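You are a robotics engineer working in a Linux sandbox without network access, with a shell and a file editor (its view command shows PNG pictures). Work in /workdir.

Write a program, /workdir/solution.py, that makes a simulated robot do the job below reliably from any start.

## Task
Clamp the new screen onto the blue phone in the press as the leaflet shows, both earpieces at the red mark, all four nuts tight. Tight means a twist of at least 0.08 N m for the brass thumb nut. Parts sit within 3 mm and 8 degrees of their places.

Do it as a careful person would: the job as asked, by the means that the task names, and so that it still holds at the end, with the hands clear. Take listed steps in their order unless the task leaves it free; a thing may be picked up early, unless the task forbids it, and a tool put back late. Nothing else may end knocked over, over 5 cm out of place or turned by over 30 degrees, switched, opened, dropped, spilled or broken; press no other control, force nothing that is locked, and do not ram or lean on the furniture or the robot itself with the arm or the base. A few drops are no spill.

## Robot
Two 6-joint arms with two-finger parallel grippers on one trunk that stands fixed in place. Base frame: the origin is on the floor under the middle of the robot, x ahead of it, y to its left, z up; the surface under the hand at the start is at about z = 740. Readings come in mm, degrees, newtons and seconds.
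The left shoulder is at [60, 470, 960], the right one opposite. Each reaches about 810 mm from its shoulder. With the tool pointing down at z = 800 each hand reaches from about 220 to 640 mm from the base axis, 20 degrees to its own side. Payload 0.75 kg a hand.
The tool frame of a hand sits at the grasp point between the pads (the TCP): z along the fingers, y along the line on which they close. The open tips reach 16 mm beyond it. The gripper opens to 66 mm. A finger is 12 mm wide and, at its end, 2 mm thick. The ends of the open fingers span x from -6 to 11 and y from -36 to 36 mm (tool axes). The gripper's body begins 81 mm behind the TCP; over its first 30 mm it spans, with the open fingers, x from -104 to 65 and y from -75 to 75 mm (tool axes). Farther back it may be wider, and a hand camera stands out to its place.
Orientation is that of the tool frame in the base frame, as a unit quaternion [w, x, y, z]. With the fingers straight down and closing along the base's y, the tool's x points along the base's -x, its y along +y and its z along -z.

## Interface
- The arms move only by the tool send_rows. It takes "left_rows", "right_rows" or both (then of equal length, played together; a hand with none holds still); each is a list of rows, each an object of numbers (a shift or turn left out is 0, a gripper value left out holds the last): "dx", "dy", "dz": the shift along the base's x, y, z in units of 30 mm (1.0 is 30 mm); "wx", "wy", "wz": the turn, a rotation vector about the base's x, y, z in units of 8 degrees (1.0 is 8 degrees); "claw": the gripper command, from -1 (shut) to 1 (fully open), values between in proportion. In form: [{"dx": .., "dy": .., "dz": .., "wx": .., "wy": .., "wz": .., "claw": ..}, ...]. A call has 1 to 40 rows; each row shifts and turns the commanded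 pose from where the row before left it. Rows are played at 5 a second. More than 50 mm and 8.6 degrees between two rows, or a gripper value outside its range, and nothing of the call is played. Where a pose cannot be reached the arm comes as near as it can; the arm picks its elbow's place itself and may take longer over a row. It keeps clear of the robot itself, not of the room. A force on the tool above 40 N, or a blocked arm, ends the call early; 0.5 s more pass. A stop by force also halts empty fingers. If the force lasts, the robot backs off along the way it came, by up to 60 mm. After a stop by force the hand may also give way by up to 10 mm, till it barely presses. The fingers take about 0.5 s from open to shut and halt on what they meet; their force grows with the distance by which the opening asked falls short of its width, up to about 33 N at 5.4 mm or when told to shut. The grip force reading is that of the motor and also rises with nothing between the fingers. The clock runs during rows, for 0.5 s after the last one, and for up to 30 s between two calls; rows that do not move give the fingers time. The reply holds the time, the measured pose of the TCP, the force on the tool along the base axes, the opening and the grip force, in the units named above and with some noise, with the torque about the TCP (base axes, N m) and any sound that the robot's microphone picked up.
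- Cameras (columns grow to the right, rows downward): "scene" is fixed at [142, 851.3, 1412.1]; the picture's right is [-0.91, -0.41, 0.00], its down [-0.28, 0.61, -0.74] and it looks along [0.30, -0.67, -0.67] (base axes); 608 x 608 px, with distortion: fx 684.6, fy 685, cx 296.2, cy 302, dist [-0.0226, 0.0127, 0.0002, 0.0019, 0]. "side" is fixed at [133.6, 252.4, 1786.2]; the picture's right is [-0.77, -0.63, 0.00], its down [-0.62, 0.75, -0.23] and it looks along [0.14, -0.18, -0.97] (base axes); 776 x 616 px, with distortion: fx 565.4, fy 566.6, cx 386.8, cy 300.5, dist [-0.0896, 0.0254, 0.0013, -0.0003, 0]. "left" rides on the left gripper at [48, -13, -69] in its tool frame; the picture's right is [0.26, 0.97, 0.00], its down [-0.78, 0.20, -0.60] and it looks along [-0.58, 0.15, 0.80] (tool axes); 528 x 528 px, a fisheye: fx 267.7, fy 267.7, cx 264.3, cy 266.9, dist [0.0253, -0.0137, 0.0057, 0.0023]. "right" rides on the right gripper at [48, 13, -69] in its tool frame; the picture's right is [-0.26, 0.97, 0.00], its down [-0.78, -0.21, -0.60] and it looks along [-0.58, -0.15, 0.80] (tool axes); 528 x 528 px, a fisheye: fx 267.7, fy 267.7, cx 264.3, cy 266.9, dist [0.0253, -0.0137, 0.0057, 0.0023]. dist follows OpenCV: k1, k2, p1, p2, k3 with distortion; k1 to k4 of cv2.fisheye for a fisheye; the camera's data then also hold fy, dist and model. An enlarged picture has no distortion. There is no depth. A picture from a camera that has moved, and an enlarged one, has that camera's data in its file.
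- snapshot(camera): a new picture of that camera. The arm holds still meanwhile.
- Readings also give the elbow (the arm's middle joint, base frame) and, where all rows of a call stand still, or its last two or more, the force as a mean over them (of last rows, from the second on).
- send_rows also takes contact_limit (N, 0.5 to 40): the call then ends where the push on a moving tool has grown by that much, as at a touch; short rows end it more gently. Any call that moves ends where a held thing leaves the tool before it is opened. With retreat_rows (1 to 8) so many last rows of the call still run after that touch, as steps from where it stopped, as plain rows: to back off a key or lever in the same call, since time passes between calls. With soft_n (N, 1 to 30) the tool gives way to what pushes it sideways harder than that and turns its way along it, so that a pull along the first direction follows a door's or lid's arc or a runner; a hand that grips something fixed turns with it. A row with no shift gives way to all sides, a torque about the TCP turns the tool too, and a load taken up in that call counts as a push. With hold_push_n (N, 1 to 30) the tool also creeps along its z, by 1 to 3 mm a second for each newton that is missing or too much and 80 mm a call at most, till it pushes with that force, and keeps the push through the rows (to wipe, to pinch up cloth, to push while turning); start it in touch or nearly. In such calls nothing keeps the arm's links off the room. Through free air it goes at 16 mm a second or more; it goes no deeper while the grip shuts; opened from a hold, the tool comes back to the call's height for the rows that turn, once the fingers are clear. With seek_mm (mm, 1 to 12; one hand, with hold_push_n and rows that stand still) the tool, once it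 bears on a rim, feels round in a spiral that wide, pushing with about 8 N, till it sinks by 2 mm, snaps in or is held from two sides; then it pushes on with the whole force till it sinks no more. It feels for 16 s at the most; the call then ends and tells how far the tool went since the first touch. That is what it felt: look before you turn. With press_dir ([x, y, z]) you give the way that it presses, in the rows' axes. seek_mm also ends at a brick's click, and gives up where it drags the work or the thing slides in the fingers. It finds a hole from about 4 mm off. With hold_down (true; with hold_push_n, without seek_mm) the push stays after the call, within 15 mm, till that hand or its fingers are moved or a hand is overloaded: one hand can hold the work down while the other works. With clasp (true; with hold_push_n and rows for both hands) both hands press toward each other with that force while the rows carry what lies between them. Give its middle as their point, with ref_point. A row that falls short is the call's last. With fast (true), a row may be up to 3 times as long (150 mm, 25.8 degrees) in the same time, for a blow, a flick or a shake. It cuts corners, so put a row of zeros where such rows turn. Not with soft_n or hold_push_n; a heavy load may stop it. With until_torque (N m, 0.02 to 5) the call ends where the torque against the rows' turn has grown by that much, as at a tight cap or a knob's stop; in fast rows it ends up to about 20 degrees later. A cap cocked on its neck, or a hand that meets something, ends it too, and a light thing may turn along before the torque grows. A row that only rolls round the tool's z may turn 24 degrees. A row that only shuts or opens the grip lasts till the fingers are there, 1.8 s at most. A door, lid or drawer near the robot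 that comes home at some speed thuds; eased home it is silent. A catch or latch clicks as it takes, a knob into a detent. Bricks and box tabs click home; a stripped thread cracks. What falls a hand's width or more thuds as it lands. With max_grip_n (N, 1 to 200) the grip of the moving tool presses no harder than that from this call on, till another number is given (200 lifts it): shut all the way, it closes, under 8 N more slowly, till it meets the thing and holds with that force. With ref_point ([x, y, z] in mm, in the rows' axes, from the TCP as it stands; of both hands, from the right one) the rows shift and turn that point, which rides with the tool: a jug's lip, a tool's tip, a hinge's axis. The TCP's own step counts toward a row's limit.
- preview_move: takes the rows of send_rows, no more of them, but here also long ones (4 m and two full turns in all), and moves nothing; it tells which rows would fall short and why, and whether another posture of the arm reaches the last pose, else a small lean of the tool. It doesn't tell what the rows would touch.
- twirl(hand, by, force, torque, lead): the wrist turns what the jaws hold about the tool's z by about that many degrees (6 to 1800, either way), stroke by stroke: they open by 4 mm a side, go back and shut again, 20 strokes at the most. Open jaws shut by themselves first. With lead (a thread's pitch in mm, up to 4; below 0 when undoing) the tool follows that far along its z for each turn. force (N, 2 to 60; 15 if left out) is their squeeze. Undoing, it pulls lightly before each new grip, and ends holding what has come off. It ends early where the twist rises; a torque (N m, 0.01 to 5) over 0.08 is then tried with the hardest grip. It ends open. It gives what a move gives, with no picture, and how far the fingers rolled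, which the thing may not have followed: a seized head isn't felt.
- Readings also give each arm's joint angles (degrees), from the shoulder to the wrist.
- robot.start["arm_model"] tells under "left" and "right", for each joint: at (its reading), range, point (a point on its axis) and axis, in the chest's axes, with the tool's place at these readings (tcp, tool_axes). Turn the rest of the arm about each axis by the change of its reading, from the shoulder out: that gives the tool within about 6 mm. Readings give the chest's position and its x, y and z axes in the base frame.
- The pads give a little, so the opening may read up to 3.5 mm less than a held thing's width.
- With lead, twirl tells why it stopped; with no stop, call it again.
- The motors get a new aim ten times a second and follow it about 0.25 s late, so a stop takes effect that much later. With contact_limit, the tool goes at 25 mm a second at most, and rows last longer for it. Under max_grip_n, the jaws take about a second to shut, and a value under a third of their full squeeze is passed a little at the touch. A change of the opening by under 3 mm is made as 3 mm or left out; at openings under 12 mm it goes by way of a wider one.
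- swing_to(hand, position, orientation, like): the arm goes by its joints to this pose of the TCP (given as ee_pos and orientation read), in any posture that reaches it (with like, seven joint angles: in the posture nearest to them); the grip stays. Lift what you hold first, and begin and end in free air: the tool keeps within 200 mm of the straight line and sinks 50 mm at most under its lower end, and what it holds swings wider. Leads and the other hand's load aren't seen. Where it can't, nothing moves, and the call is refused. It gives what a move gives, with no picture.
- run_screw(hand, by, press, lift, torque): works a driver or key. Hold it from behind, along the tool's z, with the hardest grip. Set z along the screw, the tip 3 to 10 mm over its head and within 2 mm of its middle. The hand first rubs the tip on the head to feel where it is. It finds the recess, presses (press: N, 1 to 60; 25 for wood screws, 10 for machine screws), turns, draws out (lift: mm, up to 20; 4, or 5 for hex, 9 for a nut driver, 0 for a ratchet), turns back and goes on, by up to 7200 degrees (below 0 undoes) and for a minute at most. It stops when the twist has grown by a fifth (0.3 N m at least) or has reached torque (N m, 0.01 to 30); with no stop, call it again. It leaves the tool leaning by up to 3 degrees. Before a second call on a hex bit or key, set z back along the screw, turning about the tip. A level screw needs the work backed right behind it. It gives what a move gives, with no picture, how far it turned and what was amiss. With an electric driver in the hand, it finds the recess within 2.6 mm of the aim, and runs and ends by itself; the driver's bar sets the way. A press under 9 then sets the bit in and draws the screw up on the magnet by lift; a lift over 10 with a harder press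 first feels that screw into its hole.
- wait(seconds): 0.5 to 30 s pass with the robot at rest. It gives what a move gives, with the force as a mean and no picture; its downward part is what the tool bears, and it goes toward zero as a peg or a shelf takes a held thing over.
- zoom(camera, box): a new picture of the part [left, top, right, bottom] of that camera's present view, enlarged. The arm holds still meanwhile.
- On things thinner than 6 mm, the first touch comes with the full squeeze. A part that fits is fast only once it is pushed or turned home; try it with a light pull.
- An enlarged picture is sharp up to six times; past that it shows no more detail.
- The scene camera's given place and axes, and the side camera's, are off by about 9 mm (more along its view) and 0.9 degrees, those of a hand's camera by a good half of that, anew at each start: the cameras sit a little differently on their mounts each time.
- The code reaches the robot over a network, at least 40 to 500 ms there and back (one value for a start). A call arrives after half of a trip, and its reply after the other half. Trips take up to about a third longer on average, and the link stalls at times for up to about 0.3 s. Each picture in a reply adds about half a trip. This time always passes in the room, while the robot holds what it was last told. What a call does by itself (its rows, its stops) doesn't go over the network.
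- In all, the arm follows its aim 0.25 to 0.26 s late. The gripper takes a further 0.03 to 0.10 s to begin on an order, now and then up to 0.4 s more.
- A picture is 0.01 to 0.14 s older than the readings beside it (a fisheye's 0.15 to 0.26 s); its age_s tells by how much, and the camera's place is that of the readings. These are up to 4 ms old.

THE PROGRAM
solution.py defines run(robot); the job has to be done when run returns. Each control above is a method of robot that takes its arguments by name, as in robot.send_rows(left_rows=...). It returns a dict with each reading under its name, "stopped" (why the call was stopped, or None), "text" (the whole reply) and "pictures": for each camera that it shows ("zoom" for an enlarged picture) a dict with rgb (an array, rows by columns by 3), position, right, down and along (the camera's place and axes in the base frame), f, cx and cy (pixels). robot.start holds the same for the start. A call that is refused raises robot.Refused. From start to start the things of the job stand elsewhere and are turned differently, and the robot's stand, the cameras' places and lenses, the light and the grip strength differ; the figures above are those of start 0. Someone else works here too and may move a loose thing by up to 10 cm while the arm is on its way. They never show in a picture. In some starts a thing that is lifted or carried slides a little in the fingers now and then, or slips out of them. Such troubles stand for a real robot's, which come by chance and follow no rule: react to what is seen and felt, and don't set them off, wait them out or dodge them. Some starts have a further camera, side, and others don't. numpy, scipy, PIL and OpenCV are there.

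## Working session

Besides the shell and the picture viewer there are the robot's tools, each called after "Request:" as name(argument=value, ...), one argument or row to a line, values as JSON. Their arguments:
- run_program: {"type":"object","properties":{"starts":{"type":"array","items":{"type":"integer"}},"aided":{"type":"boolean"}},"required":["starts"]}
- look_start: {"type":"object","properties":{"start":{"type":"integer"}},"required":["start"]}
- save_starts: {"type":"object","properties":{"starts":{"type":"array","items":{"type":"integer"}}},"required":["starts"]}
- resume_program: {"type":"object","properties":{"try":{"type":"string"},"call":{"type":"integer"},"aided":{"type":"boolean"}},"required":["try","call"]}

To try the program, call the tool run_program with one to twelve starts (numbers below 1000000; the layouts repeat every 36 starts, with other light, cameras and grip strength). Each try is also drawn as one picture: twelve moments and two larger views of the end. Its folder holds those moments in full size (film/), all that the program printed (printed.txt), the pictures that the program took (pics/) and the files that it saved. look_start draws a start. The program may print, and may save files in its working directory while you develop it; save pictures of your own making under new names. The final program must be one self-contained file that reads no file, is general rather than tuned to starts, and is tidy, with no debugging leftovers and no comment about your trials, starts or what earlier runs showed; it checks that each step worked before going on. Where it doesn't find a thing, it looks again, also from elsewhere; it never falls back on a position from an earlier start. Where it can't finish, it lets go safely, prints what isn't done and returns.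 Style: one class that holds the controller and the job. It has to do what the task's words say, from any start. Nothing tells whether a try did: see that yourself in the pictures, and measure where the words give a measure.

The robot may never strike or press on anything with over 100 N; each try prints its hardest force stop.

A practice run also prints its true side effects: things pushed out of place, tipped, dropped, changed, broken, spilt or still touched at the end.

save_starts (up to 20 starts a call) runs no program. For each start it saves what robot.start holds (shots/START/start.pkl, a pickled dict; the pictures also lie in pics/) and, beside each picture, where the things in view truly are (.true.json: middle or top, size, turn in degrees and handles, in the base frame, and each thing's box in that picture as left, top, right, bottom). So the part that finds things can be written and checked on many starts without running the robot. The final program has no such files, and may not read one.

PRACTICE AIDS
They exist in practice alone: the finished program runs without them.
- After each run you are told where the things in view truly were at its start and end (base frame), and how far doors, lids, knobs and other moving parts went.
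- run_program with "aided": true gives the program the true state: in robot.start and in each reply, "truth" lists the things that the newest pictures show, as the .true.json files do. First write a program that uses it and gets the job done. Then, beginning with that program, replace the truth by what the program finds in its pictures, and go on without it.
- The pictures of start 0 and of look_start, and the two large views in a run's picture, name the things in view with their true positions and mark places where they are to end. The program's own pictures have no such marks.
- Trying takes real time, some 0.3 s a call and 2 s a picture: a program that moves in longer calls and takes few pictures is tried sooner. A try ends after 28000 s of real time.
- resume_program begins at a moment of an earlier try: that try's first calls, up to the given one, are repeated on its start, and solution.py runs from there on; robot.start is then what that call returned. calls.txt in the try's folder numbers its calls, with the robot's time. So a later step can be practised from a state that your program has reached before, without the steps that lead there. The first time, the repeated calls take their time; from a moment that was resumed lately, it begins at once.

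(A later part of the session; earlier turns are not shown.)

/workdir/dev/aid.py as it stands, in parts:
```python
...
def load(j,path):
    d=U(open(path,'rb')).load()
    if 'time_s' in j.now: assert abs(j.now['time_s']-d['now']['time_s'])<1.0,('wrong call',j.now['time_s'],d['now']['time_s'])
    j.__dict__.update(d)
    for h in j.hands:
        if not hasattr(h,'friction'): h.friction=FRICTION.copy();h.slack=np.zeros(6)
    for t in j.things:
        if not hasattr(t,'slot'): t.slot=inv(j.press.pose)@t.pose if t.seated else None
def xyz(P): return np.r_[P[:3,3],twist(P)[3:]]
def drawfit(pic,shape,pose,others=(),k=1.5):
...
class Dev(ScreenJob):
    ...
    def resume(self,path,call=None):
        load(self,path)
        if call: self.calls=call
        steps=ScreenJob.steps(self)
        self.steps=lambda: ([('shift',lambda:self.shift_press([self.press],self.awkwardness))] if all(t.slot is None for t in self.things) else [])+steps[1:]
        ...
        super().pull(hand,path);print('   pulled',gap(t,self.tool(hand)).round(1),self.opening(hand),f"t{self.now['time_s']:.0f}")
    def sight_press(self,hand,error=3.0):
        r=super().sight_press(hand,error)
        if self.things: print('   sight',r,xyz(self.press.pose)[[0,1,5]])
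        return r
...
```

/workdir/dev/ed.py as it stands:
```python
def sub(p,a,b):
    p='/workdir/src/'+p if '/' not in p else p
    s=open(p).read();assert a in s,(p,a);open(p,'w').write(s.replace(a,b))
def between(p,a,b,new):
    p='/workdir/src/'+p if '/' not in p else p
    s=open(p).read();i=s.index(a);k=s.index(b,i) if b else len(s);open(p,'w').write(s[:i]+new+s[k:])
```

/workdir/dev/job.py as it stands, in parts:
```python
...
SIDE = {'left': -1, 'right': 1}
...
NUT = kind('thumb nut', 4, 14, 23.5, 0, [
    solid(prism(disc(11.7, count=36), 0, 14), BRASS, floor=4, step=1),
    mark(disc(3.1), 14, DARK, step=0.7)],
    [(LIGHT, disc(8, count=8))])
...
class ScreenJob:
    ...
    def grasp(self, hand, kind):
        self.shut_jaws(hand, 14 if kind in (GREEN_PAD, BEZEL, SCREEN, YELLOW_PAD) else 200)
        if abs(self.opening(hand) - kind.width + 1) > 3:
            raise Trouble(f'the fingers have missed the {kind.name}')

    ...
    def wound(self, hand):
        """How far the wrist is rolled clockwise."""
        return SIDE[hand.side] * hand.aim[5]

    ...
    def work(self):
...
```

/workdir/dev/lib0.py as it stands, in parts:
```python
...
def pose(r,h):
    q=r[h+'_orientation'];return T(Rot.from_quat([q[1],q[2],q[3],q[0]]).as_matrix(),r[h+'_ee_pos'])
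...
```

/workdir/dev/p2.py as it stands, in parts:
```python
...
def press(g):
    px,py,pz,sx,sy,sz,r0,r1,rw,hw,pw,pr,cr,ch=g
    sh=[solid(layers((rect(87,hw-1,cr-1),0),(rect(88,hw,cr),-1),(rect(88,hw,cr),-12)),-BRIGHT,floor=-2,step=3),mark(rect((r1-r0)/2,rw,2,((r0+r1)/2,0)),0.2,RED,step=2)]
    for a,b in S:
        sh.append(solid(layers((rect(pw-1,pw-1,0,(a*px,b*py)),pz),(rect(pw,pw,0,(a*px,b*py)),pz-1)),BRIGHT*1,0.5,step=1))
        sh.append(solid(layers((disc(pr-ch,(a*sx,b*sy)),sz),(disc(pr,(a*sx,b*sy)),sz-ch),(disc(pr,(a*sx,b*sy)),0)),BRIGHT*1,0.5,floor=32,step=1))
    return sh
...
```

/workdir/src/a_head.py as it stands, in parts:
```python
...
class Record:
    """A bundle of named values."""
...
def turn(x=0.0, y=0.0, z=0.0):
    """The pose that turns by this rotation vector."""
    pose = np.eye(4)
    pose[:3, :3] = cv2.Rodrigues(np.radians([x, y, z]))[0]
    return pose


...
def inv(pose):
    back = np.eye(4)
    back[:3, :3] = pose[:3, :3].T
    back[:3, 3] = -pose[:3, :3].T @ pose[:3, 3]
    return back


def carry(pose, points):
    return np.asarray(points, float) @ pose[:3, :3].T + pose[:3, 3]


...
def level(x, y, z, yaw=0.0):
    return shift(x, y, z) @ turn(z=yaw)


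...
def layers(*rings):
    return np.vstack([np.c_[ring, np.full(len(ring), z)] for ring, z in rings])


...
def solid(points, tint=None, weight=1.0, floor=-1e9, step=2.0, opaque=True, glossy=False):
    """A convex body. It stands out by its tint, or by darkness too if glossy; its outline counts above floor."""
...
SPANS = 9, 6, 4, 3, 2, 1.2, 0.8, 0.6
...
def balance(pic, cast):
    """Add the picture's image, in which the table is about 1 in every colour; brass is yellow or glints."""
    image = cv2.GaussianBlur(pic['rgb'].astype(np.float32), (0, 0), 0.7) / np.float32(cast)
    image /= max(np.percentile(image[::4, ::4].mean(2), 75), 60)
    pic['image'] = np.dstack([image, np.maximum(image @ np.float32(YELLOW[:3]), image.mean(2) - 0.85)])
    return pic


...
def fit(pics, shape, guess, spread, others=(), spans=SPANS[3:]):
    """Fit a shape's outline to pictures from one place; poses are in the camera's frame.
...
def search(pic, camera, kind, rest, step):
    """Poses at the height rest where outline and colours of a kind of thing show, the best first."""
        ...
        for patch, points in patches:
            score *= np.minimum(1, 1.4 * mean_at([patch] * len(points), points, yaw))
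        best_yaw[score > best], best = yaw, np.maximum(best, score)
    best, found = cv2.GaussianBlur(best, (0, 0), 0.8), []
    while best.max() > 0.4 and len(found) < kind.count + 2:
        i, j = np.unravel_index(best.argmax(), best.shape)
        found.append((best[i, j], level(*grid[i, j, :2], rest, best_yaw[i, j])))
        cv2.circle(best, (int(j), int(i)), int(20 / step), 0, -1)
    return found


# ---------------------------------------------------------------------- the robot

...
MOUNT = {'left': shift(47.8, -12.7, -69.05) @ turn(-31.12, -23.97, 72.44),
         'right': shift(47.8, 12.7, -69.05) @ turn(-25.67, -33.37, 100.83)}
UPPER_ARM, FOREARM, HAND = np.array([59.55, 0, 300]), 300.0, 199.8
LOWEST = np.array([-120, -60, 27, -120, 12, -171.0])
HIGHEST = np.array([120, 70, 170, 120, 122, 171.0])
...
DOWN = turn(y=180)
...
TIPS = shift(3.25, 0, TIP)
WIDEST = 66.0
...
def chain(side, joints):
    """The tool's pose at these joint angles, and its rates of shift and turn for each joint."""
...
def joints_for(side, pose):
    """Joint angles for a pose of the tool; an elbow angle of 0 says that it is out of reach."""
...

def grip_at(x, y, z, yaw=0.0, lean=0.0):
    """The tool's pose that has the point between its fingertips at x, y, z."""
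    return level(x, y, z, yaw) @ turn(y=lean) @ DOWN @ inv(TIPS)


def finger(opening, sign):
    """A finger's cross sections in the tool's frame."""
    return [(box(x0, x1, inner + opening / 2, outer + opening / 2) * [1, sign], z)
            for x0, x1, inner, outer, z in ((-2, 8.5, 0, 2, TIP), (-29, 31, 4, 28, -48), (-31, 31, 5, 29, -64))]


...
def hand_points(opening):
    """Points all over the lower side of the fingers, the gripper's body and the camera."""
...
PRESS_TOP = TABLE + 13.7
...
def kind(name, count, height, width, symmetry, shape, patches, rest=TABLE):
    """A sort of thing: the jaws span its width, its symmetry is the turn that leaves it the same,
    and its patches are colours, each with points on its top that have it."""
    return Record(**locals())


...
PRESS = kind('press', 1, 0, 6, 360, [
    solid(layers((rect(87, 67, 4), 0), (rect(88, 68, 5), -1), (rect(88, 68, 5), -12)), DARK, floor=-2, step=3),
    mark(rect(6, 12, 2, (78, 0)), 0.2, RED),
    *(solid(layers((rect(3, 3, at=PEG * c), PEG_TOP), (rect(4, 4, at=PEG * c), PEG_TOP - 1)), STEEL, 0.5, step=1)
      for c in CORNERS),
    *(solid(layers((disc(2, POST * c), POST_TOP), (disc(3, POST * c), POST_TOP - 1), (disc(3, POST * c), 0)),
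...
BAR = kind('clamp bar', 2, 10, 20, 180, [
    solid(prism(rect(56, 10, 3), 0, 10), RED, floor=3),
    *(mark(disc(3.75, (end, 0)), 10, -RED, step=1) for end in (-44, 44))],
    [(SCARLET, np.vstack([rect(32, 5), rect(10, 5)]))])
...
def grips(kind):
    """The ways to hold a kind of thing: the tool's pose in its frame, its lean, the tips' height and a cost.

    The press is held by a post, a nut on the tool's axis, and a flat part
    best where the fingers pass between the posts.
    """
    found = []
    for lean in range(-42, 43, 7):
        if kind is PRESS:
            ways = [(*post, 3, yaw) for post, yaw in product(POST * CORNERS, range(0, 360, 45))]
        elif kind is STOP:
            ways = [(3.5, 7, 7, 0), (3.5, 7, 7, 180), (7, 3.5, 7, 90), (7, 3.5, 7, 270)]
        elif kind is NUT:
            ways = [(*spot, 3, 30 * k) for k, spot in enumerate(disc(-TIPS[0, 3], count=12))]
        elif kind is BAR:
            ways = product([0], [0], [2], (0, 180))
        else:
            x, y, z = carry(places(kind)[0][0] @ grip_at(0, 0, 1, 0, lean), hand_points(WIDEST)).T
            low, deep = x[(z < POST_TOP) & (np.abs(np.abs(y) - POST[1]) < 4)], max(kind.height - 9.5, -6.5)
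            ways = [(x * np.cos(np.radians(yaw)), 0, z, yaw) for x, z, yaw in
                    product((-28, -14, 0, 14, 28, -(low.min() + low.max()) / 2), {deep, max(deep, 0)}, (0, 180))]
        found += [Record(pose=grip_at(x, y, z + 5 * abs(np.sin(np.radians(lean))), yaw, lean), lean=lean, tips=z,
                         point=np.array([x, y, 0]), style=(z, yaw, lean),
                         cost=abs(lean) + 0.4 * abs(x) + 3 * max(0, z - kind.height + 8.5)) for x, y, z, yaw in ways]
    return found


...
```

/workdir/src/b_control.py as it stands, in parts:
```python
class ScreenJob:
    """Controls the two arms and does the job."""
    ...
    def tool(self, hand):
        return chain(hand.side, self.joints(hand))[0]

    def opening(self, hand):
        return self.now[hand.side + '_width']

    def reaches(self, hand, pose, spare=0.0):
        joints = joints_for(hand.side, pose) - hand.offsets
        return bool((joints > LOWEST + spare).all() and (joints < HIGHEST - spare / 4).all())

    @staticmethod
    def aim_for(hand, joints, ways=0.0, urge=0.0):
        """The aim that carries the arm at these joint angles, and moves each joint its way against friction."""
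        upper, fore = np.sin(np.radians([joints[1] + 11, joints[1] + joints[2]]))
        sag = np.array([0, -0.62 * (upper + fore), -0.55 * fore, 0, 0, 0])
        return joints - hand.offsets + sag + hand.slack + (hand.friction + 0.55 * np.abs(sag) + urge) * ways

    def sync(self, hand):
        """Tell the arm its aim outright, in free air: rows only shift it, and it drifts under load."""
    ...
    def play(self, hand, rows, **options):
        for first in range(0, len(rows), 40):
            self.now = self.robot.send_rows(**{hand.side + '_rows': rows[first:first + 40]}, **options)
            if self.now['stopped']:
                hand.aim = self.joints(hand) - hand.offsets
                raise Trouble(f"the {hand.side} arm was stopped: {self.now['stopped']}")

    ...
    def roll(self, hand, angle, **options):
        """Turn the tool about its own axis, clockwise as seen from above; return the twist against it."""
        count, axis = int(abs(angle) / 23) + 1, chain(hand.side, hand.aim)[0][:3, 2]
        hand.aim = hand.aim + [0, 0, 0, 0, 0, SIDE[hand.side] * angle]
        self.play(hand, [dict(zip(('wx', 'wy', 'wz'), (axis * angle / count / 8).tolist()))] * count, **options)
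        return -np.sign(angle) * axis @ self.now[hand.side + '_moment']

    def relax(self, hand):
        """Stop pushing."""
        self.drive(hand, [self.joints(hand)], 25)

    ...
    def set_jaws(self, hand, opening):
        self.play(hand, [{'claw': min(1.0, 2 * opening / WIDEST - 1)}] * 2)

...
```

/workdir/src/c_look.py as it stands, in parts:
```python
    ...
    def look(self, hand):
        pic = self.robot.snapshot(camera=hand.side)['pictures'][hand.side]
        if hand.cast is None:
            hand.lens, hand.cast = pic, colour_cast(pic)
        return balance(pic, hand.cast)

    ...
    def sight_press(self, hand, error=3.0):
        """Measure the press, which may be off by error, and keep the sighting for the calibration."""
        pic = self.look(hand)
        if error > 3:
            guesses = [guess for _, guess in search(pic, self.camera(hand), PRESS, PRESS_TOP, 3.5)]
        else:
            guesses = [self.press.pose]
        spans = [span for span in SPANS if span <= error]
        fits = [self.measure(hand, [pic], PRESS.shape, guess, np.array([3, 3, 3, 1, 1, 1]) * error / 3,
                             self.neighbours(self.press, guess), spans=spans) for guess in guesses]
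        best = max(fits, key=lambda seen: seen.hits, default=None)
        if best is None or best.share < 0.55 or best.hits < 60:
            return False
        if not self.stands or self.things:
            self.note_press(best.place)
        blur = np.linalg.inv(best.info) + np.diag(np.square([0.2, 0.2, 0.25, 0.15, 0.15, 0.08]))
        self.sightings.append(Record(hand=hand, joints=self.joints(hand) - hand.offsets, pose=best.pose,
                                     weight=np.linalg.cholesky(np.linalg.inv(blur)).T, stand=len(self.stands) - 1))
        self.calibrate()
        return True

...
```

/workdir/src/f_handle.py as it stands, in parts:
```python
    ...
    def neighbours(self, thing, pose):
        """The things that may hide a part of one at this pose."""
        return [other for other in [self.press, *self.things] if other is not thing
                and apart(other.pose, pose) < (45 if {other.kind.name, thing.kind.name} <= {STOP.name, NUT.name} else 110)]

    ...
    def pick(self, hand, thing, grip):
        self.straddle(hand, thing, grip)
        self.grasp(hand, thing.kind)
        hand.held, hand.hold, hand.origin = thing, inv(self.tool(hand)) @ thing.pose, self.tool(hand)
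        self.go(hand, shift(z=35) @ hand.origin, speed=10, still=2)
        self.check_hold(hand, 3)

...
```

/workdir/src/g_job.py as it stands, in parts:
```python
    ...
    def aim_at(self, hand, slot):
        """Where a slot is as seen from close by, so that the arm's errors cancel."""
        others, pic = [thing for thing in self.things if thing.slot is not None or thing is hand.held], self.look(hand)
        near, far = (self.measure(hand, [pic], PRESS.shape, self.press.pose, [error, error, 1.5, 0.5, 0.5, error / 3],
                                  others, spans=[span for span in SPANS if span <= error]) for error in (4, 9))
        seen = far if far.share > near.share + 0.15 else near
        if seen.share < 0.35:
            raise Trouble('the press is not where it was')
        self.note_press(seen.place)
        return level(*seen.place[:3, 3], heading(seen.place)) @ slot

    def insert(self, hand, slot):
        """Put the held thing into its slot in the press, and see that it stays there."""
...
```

View /tmp/a.png

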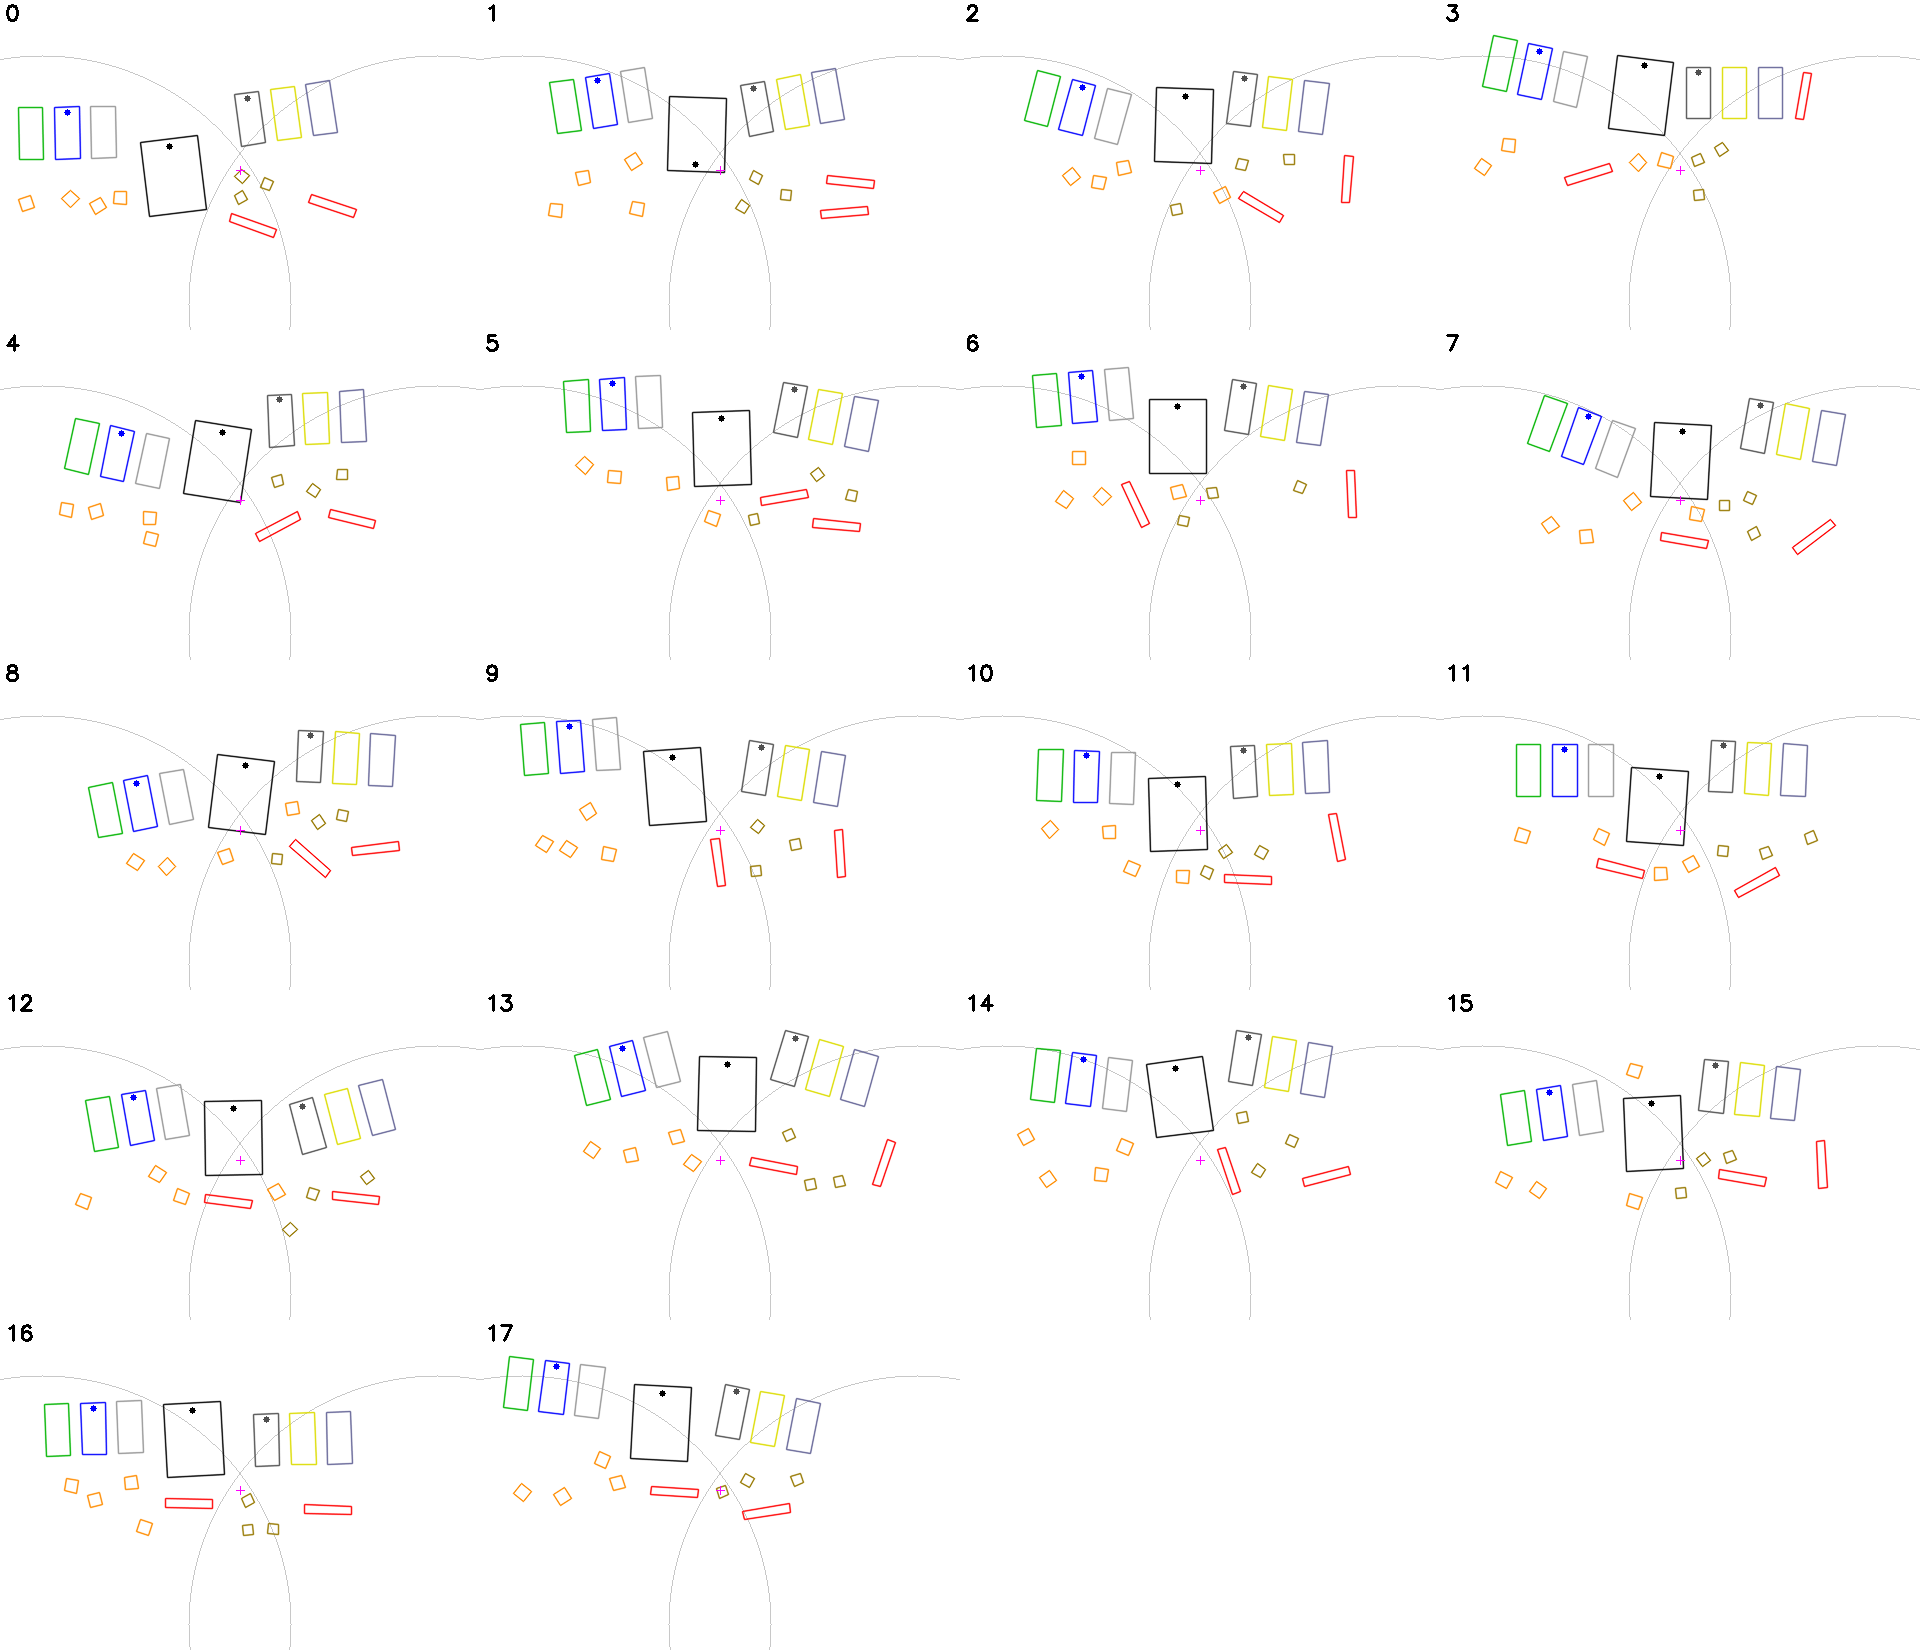

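```bash
cd /workdir && PYTHONPATH=dev python3 - <<'E'
from ed import *
sub('a_head.py',"UPPER_ARM, FOREARM, HAND =","BEAM_FRONT, BEAM_TOP = 174.0, 852.0\nUPPER_ARM, FOREARM, HAND =")
between('b_control.py','    def reaches(','    @staticmethod','''    def reaches(self, hand, pose, spare=0.0):
        """Whether a pose lies within the joints' ranges and keeps the hand off the robot's cross beam."""
        joints = joints_for(hand.side, pose) - hand.offsets
        if (joints < LOWEST + spare).any() or (joints > HIGHEST - spare / 4).any():
            return False
        if pose[0, 3] > BEAM_FRONT + 160:
            return True
        x, _, z = carry(chain(hand.side, joints)[0], hand_points(WIDEST)).T
        return not ((x < BEAM_FRONT + spare) & (z < BEAM_TOP + spare)).any()

''')
sub('a_head.py','''def grip_at(x, y, z, yaw=0.0, lean=0.0):
    """The tool's pose that has the point between its fingertips at x, y, z."""
    return level(x, y, z, yaw) @ turn(y=lean) @ DOWN @ inv(TIPS)''','''def grip_at(x, y, z, yaw=0.0, lean=0.0, bank=0.0):
    """The tool's pose that has the point between its fingertips at x, y, z."""
    return level(x, y, z, yaw) @ turn(x=bank) @ turn(y=lean) @ DOWN @ inv(TIPS)''')
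between('a_head.py','        found += [Record(pose=grip_at(','    return found\n\n\ndef upright','''        for (x, y, z, yaw), bank in product(ways, (0, -10, 10) if kind is BAR else [0]):
            lift = 5 * abs(np.sin(np.radians(lean))) + 0.2 * abs(bank)
            found.append(Record(pose=grip_at(x, y, z + lift, yaw, lean, bank), lean=np.hypot(lean, bank), tips=z,
                                point=np.array([x, y, 0]), style=(z, yaw, lean, bank),
                                cost=abs(lean) + 3 * abs(bank) + 0.4 * abs(x) + 3 * max(0, z - kind.height + 8.5)))
''')
sub('f_handle.py','''        hand.held, hand.hold, hand.origin = thing, inv(self.tool(hand)) @ thing.pose, self.tool(hand)
''','''        hand.held, hand.origin = thing, self.tool(hand)
        hold = inv(hand.origin @ TIPS) @ thing.pose
        hand.hold = TIPS @ turn(x=np.degrees(np.arctan(hold[1, 2] / hold[2, 2]))) @ hold
''')
sub('c_look.py','self.neighbours(self.press, guess), spans=spans)','self.load(guess), spans=spans)')
sub('c_look.py','''    def sight_press(self''','''    def load(self, pose):
        """The things in the press, if that stands at this pose."""
        return [Record(kind=thing.kind, pose=pose @ thing.slot) for thing in self.things if thing.slot is not None]

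    def sight_press(self''')
sub('g_job.py',"        others, pic = [thing for thing in self.things if thing.slot is not None or thing is hand.held], self.look(hand)","        others, pic = self.load(self.press.pose) + [hand.held] * bool(hand.held), self.look(hand)")
E
python3 dev/build.py; cat > /tmp/fp.py <<'E'
import sys,glob,json;sys.path.insert(0,'/workdir/dev')
from aid import *
from PIL import Image
def loadpic(f):
    d=json.load(open(f[:-4]+'.json'));d['rgb']=np.array(Image.open(f).convert('RGB'))
    C=np.eye(4);C[:3,0],C[:3,1],C[:3,2],C[:3,3]=d['right'],d['down'],d['along'],d['position'];return d,C
run=sys.argv[1]
j=ScreenJob(Record(start={}));load(j,sorted(glob.glob(f'runs/{run}/c*.pkl'),key=lambda f:int(f.split('/c')[-1][:-4]))[-1])
F=sorted(glob.glob(f'runs/{run}/pics/*_left.png'),key=lambda f:int(f.split('/')[-1].split('_')[0]))[-12:];ims=[]
h=j.hands[0]
for f in F:
    pic,C=loadpic(f);balance(pic,h.cast)
    # true camera from the read one
    T=C@inv(MOUNT['left']);C=chain('left',joints_for('left',T)+h.offsets)[0]@h.mount
    G=search(pic,C,PRESS,PRESS_TOP,3.5);out=[];im=cv2.resize(pic['rgb'][:,:,::-1],None,fx=1.5,fy=1.5)
    for sc,g in G:
        O=[(t.kind.shape,inv(C)@t.pose) for t in j.load(g)]+[([solid(layers(*finger(30,s))) for s in(-1,1)],inv(h.mount))]
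        r=fit([pic],PRESS.shape,inv(C)@g,[15,15,15,5,5,5],O,SPANS)
        out.append((round(float(sc),2),xyz(C@r.pose)[[0,1,5]].round().tolist(),round(r.share,2),round(r.hits)))
        if len(out)==1: im=drawfit(pic,PRESS.shape,r.pose,O)
    print(f[-14:],out);ims.append(cv2.resize(im,(420,420),interpolation=cv2.INTER_AREA))
cv2.imwrite('/tmp/a.png',np.vstack([np.hstack(ims[i:i+4]) for i in range(0,12,4)]))
E
python3 /tmp/fp.py 045_start2
```

```text
/1357_left.png [(0.88, [399.0, 42.0, 13.0], np.float64(0.97), 168)]
/1361_left.png [(0.72, [399.0, 42.0, 13.0], np.float64(0.97), 181), (0.4, [396.0, 62.0, -2.0], np.float64(0.18), 36)]
/1364_left.png [(0.81, [398.0, 41.0, 13.0], np.float64(0.98), 149), (0.51, [442.0, 53.0, -167.0], np.float64(0.35), 75), (0.45, [367.0, 34.0, 13.0], np.float64(0.42), 75)]
/1367_left.png [(0.79, [399.0, 42.0, 13.0], np.float64(1.0), 110), (0.56, [439.0, 40.0, -162.0], np.float64(0.31), 49), (0.48, [555.0, 74.0, -168.0], np.float64(0.43), 36)]
/1370_left.png [(0.52, [461.0, 55.0, -165.0], np.float64(0.27), 35), (0.45, [461.0, 55.0, -167.0], np.float64(0.42), 31)]
/1373_left.png [(0.63, [399.0, 41.0, 13.0], np.float64(1.0), 114), (0.49, [415.0, 46.0, -155.0], np.float64(0.21), 50), (0.49, [376.0, 165.0, -75.0], np.float64(0.48), 16)]
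/1380_left.png [(0.92, [399.0, 42.0, 13.0], np.float64(0.93), 174)]
/1383_left.png [(0.75, [399.0, 42.0, 13.0], np.float64(0.93), 174)]
/1386_left.png [(0.87, [398.0, 41.0, 13.0], np.float64(0.98), 159), (0.46, [402.0, 42.0, 13.0], np.float64(0.4), 150), (0.43, [369.0, 34.0, 13.0], np.float64(0.35), 70)]
/1389_left.png [(0.6, [400.0, 43.0, 13.0], np.float64(0.79), 94), (0.46, [445.0, 80.0, -166.0], np.float64(0.32), 88)]
/1392_left.png [(0.57, [444.0, 58.0, -163.0], np.float64(0.09), 8), (0.49, [510.0, 74.0, -152.0], np.float64(0.18), 6), (0.44, [458.0, 72.0, -152.0], np.float64(0.06), 9)]
/1395_left.png [(0.73, [399.0, 41.0, 13.0], np.float64(0.99), 114), (0.54, [398.0, 61.0, -2.0], np.float64(0.24), 24), (0.5, [381.0, 91.0, -56.0], np.float64(0.2), 32)]
```

View /tmp/a.png

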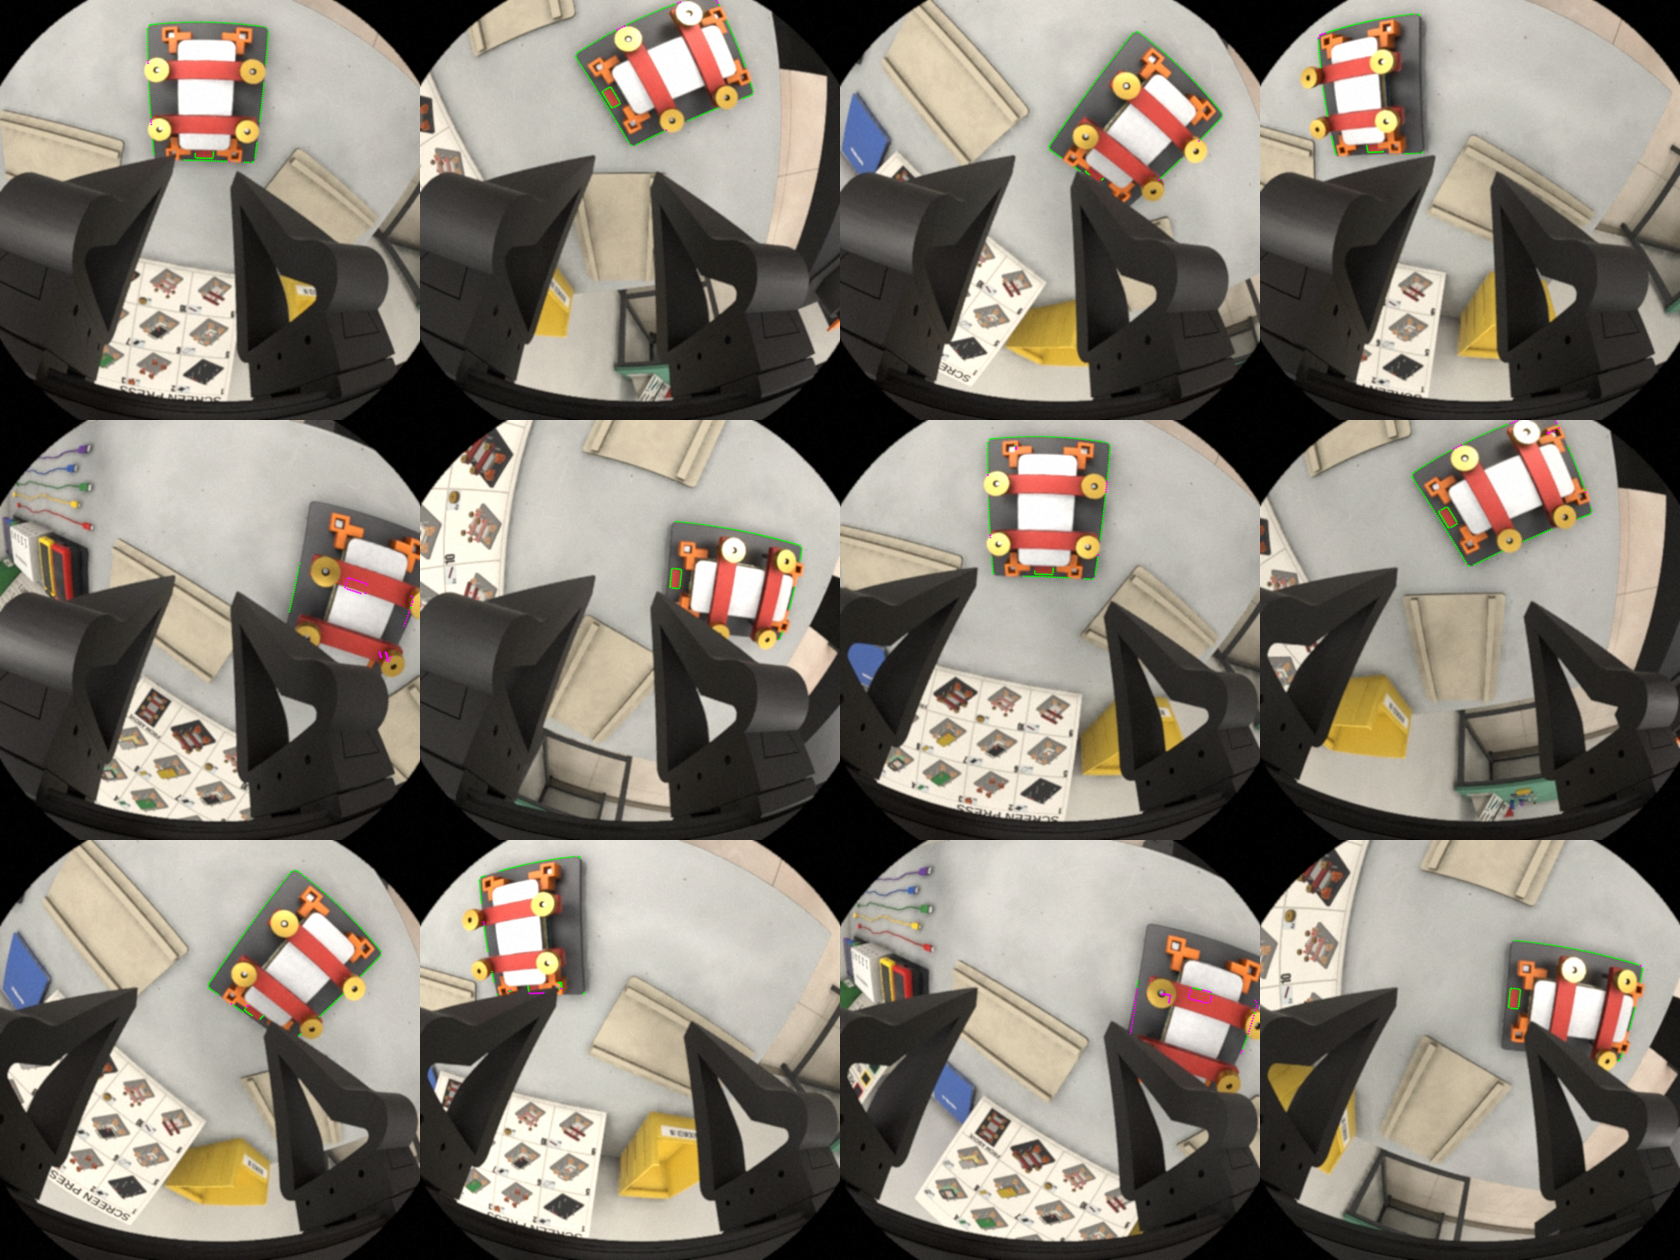

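```bash
cd /workdir && cat > solution.py <<'E'
import sys; sys.path.insert(0,'/workdir/dev')
from aid import *
class X(Dev):
    def step(self,hand,angle,still=4):
        count,axis=int(abs(angle)/23)+1,chain(hand.side,hand.aim)[0][:3,2]
        hand.aim=hand.aim+[0,0,0,0,0,SIDE[hand.side]*angle]
        self.play(hand,[dict(zip(('wx','wy','wz'),(axis*angle/count/8).tolist()))]*count+[{}]*still)
        return -axis@self.now[hand.side+'_moment'],SIDE[hand.side]*(hand.aim[5]-(self.joints(hand)-hand.offsets)[5])
    def series(self,hand,tag,angles,still=4):
        w=self.wound(hand);R=np.array([self.step(hand,a,still) for a in angles]);print(tag,f'from {w:.0f} open',self.opening(hand),'\n  M',(R[:,0]*100).round().astype(int),'\n  d',(R[:,1]*100).round().astype(int));return R
    n_w=0
    def wrench(self,hand,friction):
        self.n_w+=1
        if self.n_w==1:
            self.series(hand,'3 still',[3]*10);print(self.now['text'][:900])
            self.series(hand,'rest still',[0]*6)
            self.series(hand,'rest instant',[0]*6,0)
            self.series(hand,'16 still',[16]*8)
            self.series(hand,'3 instant',[3]*10,0)
            self.series(hand,'6 still',[6]*10)
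            self.set_jaws(hand,37)
            self.series(hand,'open 3',[3]*8)
            self.series(hand,'open -3',[-3]*8)
            self.grasp(hand,NUT)
            self.roll(hand,160-self.wound(hand));return False
        self.roll(hand,60-self.wound(hand))
        self.series(hand,'seat 2',[2]*36)
        self.relax(hand);self.set_jaws(hand,37);self.series(hand,'open -3',[-3]*10);self.series(hand,'open 3',[3]*5);self.grasp(hand,NUT)
        self.series(hand,'again',[2]*8)
        raise SystemError
def run(robot):
    j=X(robot);j.resume('/workdir/runs/045_start2/c775.pkl')
    try: j.work()
    except Exception:
        import traceback;traceback.print_exc(file=sys.stdout)
    print('\n'*3000)
E
```

```text
(no output)
```

Request:
resume_program(
  try="045_start2",
  call=775,
)

```text
start 2: the program ran to its end; ended at 1828 s after 341 calls; force stops 0; side effects: press nut1 is still touched; picture: runs/048_start2/film.png
truly, at the start (base frame, mm): screen press middle [486.0, 38.0, 772.0], turned -92.0 degrees; orange corner stop middle [322.0, -53.0, 752.0], turned 27.0 degrees; orange corner stop middle [386.0, 181.0, 752.0], turned 11.0 degrees; orange corner stop middle [351.0, 241.0, 752.0], turned 79.0 degrees; orange corner stop middle [366.0, 306.0, 752.0], turned -51.0 degrees; green rubber pad middle [551.0, 375.0, 754.0], turned -105.0 degrees; open blue phone middle [530.0, 292.0, 757.0], turned -105.0 degrees; white screen bezel middle [508.0, 208.0, 754.0], turned -105.0 degrees; new phone screen middle [550.0, -100.0, 754.0], turned -97.0 degrees; yellow rubber pad middle [540.0, -185.0, 756.0], turned -97.0 degrees; pressure plate middle [530.0, -271.0, 758.0], turned -97.0 degrees; red clamp bar middle [359.0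, -351.0, 745.0], turned -4.0 degrees; red clamp bar middle [293.0, -146.0, 745.0], turned -121.0 degrees; brass thumb nut middle [287.0, 56.0, 747.0], turned 98.0 degrees; brass thumb nut middle [394.0, -100.0, 747.0], turned -104.0 degrees; brass thumb nut middle [406.0, -213.0, 747.0], turned -85.0 degrees
truly, at the end (base frame, mm): screen press middle [358.0, 56.0, 772.0], turned -82.0 degrees; orange corner stop middle [291.0, 78.0, 766.0], turned 99.0 degrees; orange corner stop middle [300.0, 17.0, 766.0], turned -171.0 degrees; orange corner stop middle [416.0, 96.0, 766.0], turned 8.0 degrees; orange corner stop middle [425.0, 35.0, 766.0], turned -81.0 degrees; green rubber pad middle [358.0, 57.0, 755.0], turned 99.0 degrees; open blue phone middle [358.0, 57.0, 761.0], turned -82.0 degrees; white screen bezel middle [358.0, 56.0, 765.0], turned -82.0 degrees; new phone screen middle [358.0, 57.0, 767.0], turned -81.0 degrees; yellow rubber pad middle [358.0, 57.0, 771.0], turned 98.0 degrees; pressure plate middle [359.0, 57.0, 779.0], turned -82.0 degrees; red clamp bar middle [388.0, 60.0, 789.0], turned -82.0 degrees; red clamp bar middle [328.0, 52.0, 789.0], turned 98.0 degrees; brass thumb nut middle [394.0, 17.0, 809.0], turned 111.0 degrees; brass thumb nut middle [322.0, 96.0, 804.0], turned -175.0 degrees; brass thumb nut middle [335.0, 9.0, 803.0], turned -90.0 degrees
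```

```bash
cd /workdir; grep -v '^\s*$' runs/048_start2/printed.txt | cut -c1-220
```

```text
SAVED c775 t 1261.3 call 775
== t1261 tighten right [-30. -44.  48.]
  [1] t1274 locate thumb  0.93/84 [-1.  -1.1  1.4 -0.   0.   1.2]
  [2] t1280 locate thumb  0.84/77 [ 1.6  1.2 -0.3 -0.  -0.  -0.8]
   shut 22.7 24.3
   spin 47.1 wound 160 seen z 49.1 22.3
  [3] t1298 locate thumb  0.87/77 [ 0.1 -0.  -0.8 -0.  -0.1  0.8]
   shut 22.7 24.0
   spin 46.2 wound 160 seen z 48.3 22.7
  [4] t1312 locate thumb  0.89/81 [ 0.  -0.2 -1.  -0.  -0.1  0.9]
   shut 22.7 23.8
   spin 45.3 wound 160 seen z 47.3 22.7
  [5] t1327 locate thumb  0.84/76 [-0.1  0.3 -0.5 -0.  -0.1  0.8]
   shut 22.7 24.2
   spin 44.4 wound 160 seen z 46.8 22.5
  [6] t1343 locate thumb  0.82/74 [-0.1 -0.4 -1.1 -0.  -0.   0.3]
   shut 22.7 24.4
   spin 43.6 wound 160 seen z 45.7 22.7
  [7] t1362 locate thumb  0.83/76 [-0.1  0.  -0.9 -0.  -0.1  0.2]
   shut 22.7 23.8
3 still from -160 open 22.7 
  M [ 7 10 10  8 12 15  7  9  9  8] 
  d [-11  17  -5  18   9  39   8 -24  12  43]
time_s: 1385.2
left_ee_pos: [272.4, 404.7, 960.5]
left_orientation: [-0.008, -0.034, 0.999, 0.005]
left_force: [0.1, 0.0, -0.6]
left_mean force: [0.14, 0.09, -0.03]
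left_moment: [-0.01, 0.0, -0.01]
left_width: 32.6
left_finger_force: 0.0
left_joint angles: [17.3, -21.9, 0.0, 131.5, -0.2, 71.6, 21.2]
left_elbow: [6.0, 487.2, 1261.0]
right_ee_pos: [335.5, 4.6, 820.5]
right_orientation: [-0.01, 0.997, 0.078, -0.015]
right_force: [-0.9, -3.5, -1.0]
right_mean force: [-1.1, -3.12, -1.0]
right_moment: [0.12, -0.15, 0.07]
right_width: 22.7
right_finger_force: 23.9
right_joint angles: [59.1, 48.5, 0.0, 59.8, 2.1, 71.8, -130.4]
right_elbow: [195.1, -243.0, 1114.1]
right joints allow a turn about the tool's z of: [300.0, -40.0]
chest position: [0.1, 0.1, 960.0]
chest axes: [[1.0, 0.0, -0.0001], [0.0, 1.0, 0.0], [0.0001, 0.0, 1.0]]
rest still from -130 open 22.7 
  M [9 9 5 5 7 7] 
  d [ 11  -9  -9  -9 -10 -11]
rest instant from -130 open 22.7 
  M [8 7 7 8 5 4] 
  d [-11 -12 -12 -12 -12 -12]
16 still from -130 open 22.7 
  M [14 18 16 12 15 13  8  9] 
  d [40 48 31 29 30 18 16 14]
3 instant from -2 open 22.7 
  M [16 14 14 11 12 12 17 13 14 14] 
  d [45 41 39 48 46 43 34 33 33 27]
6 still from 28 open 22.7 
  M [10 10 10  9 11 16 12 10 10 11] 
  d [49 40 54 17 39 10 27 32 19 30]
open 3 from 88 open 36.5 
  M [ 7  7  7  5  8  9 10 10] 
  d [33 18 40 20 28 -5 -8 -1]
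open -3 from 112 open 36.5 
  M [-13 -12 -10 -15 -11 -11 -10 -13] 
  d [-70 -79 -80 -71 -21 -42 -51 -52]
   shut 22.7 23.7
  [8] t1477 locate thumb  0.78/71 [ 0.1  0.4 -0.5 -0.   0.  -0.7]
   shut 22.7 23.5
seat 2 from 60 open 22.5 
  M [ 3 11 16 15 16 16 18 10 21 21 24 23 26 26 27 22 20 25 29 27 27 30 28 22 25 18 17 23 25 26 28 28 31 26 18 19] 
  d [-11  39  46  66  26  38  72  -4  28  68  31  49  29  72  61  56  53  47  17  68  63  66  60  28  61  39  47  37  57  61  29  68  48  39  39  25]
open -3 from 132 open 36.5 
  M [-15 -12 -14 -10 -15 -13 -10 -15 -14 -10] 
  d [-51 -71 -64 -61 -59 -63 -73 -80 -52 -72]
open 3 from 102 open 36.5 
  M [ 8  6 10 10 12] 
  d [19 -3  1  8 11]
   shut 22.1 24.0
the right arm was stopped: stopped in row 4 (right hand): the held thing left the tool; the commanded pose is now the measured one; looking again
   sight False [363.44  52.84   8.14]
   sight True [363.61  52.42   8.08]
   found thumb nut [339.9   3.7 800.4  -6.   -4.7  -0.4] 0.94
   sight False [363.61  52.42   8.08]
   sight False [363.61  52.42   8.08]
   sight False [363.61  52.42   8.08]
   sight True [363.63  52.36   8.16]
  [9] t1618 aim_at press 0.86/167 [ 0.3 -0.1  0.2  0.4 -0.1  0.1]
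  [10] t1618 locate thumb  0.83/76 [ 1.5  0.3 -1.1  0.  -0.  -0.2]
SAVED c995 t 1617.5 call 995
== t1618 tighten left [-30.  44.  48.]
  [11] t1630 locate thumb  0.92/84 [-0.6  0.8  0.1 -0.1  0.1 -2.3]
  [12] t1637 locate thumb  1.00/91 [ 0.7 -1.6  0.7 -0.1 -0.1  0.6]
   shut 22.7 23.9
   spin 47.1 wound 160 seen z 48.8 22.7
  [13] t1653 locate thumb  0.99/91 [ 0.1 -0.1 -0.4 -0.1 -0.1  0.1]
   shut 22.9 24.3
   spin 46.2 wound 160 seen z 48.3 22.7
  [14] t1667 locate thumb  1.00/91 [-0.2 -0.1 -0.8 -0.2 -0.  -1.2]
   shut 22.9 24.0
   spin 45.3 wound 160 seen z 47.5 22.7
  [15] t1684 locate thumb  1.00/91 [ 0.2 -0.  -1.  -0.1 -0.   0.7]
   shut 22.7 24.1
   spin 44.4 wound 160 seen z 46.5 22.7
  [16] t1701 locate thumb  0.96/87 [-0.   0.1 -0.8 -0.1  0.  -1.1]
   shut 22.9 23.3
   spin 43.6 wound 160 seen z 45.6 22.9
  [17] t1715 locate thumb  0.94/86 [-0.1 -0.2 -0.9 -0.1  0.   1. ]
   shut 22.9 23.7
seat 2 from 60 open 22.7 
  M [11 20 11 11 11 20  9 19 19 11 13 17 20 19 13 14 17 16 16 11 19  9 17 19 20 18  9 20 11 19 18 20 16 18 16 14] 
  d [ 23  80  24  19  22  39  -4  61  73  19  32  33  29  30  39 -14  51  72  60   2  74  14  87  41  69  72  17  94  23  52  50  69  62  78  73  19]
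open -3 from 132 open 36.5 
  M [-15 -17 -15 -21 -17 -17 -17 -13 -16 -15] 
  d [-38 -60 -49 -40 -64 -68 -67 -36 -12 -35]
open 3 from 102 open 36.5 
  M [ 9 20  7 15 10] 
  d [41 61 23 63 13]
   shut 22.7 23.7
again from 117 open 22.7 
  M [18 16 18 16 20 17 18 19] 
  d [66 60 31 65 23 53 51 53]
Traceback (most recent call last):
  File "solution.py", line 33, in run
    try: j.work()
         ~~~~~~^^
  File "/workdir/dev/job.py", line 1489, in work
    steps[0][1]()
    ~~~~~~~~~~~^^
  File "/workdir/dev/job.py", line 1445, in tighten_all
    self.attempt(self.hands[n], nut, self.tighten, self.hands[n], nut, NUT.grips[k])
    ~~~~~~~~~~~~^^^^^^^^^^^^^^^^^^^^^^^^^^^^^^^^^^^^^^^^^^^^^^^^^^^^^^^^^^^^^^^^^^^^
  File "/workdir/dev/job.py", line 1404, in attempt
    step(*arguments)
    ~~~~^^^^^^^^^^^^
  File "/workdir/dev/aid.py", line 67, in tighten
    self.keep('');print(f"== t{self.now['time_s']:.0f} tighten",hand.side,xyz(nut.slot)[:3]);super().tighten(hand,nut,grip)
                                                                                             ~~~~~~~~~~~~~~~^^^^^^^^^^^^^^^
  File "/workdir/dev/job.py", line 1427, in tighten
    self.run_down(hand, nut)
    ~~~~~~~~~~~~~^^^^^^^^^^^
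  File "/workdir/dev/job.py", line 1303, in run_down
    elif self.wrench(hand, np.median(friction)) and nut.pose[2, 3] < PRESS_TOP + THREAD_END + 3.5:
         ~~~~~~~~~~~^^^^^^^^^^^^^^^^^^^^^^^^^^^
  File "solution.py", line 30, in wrench
    raise SystemError
SystemError
```

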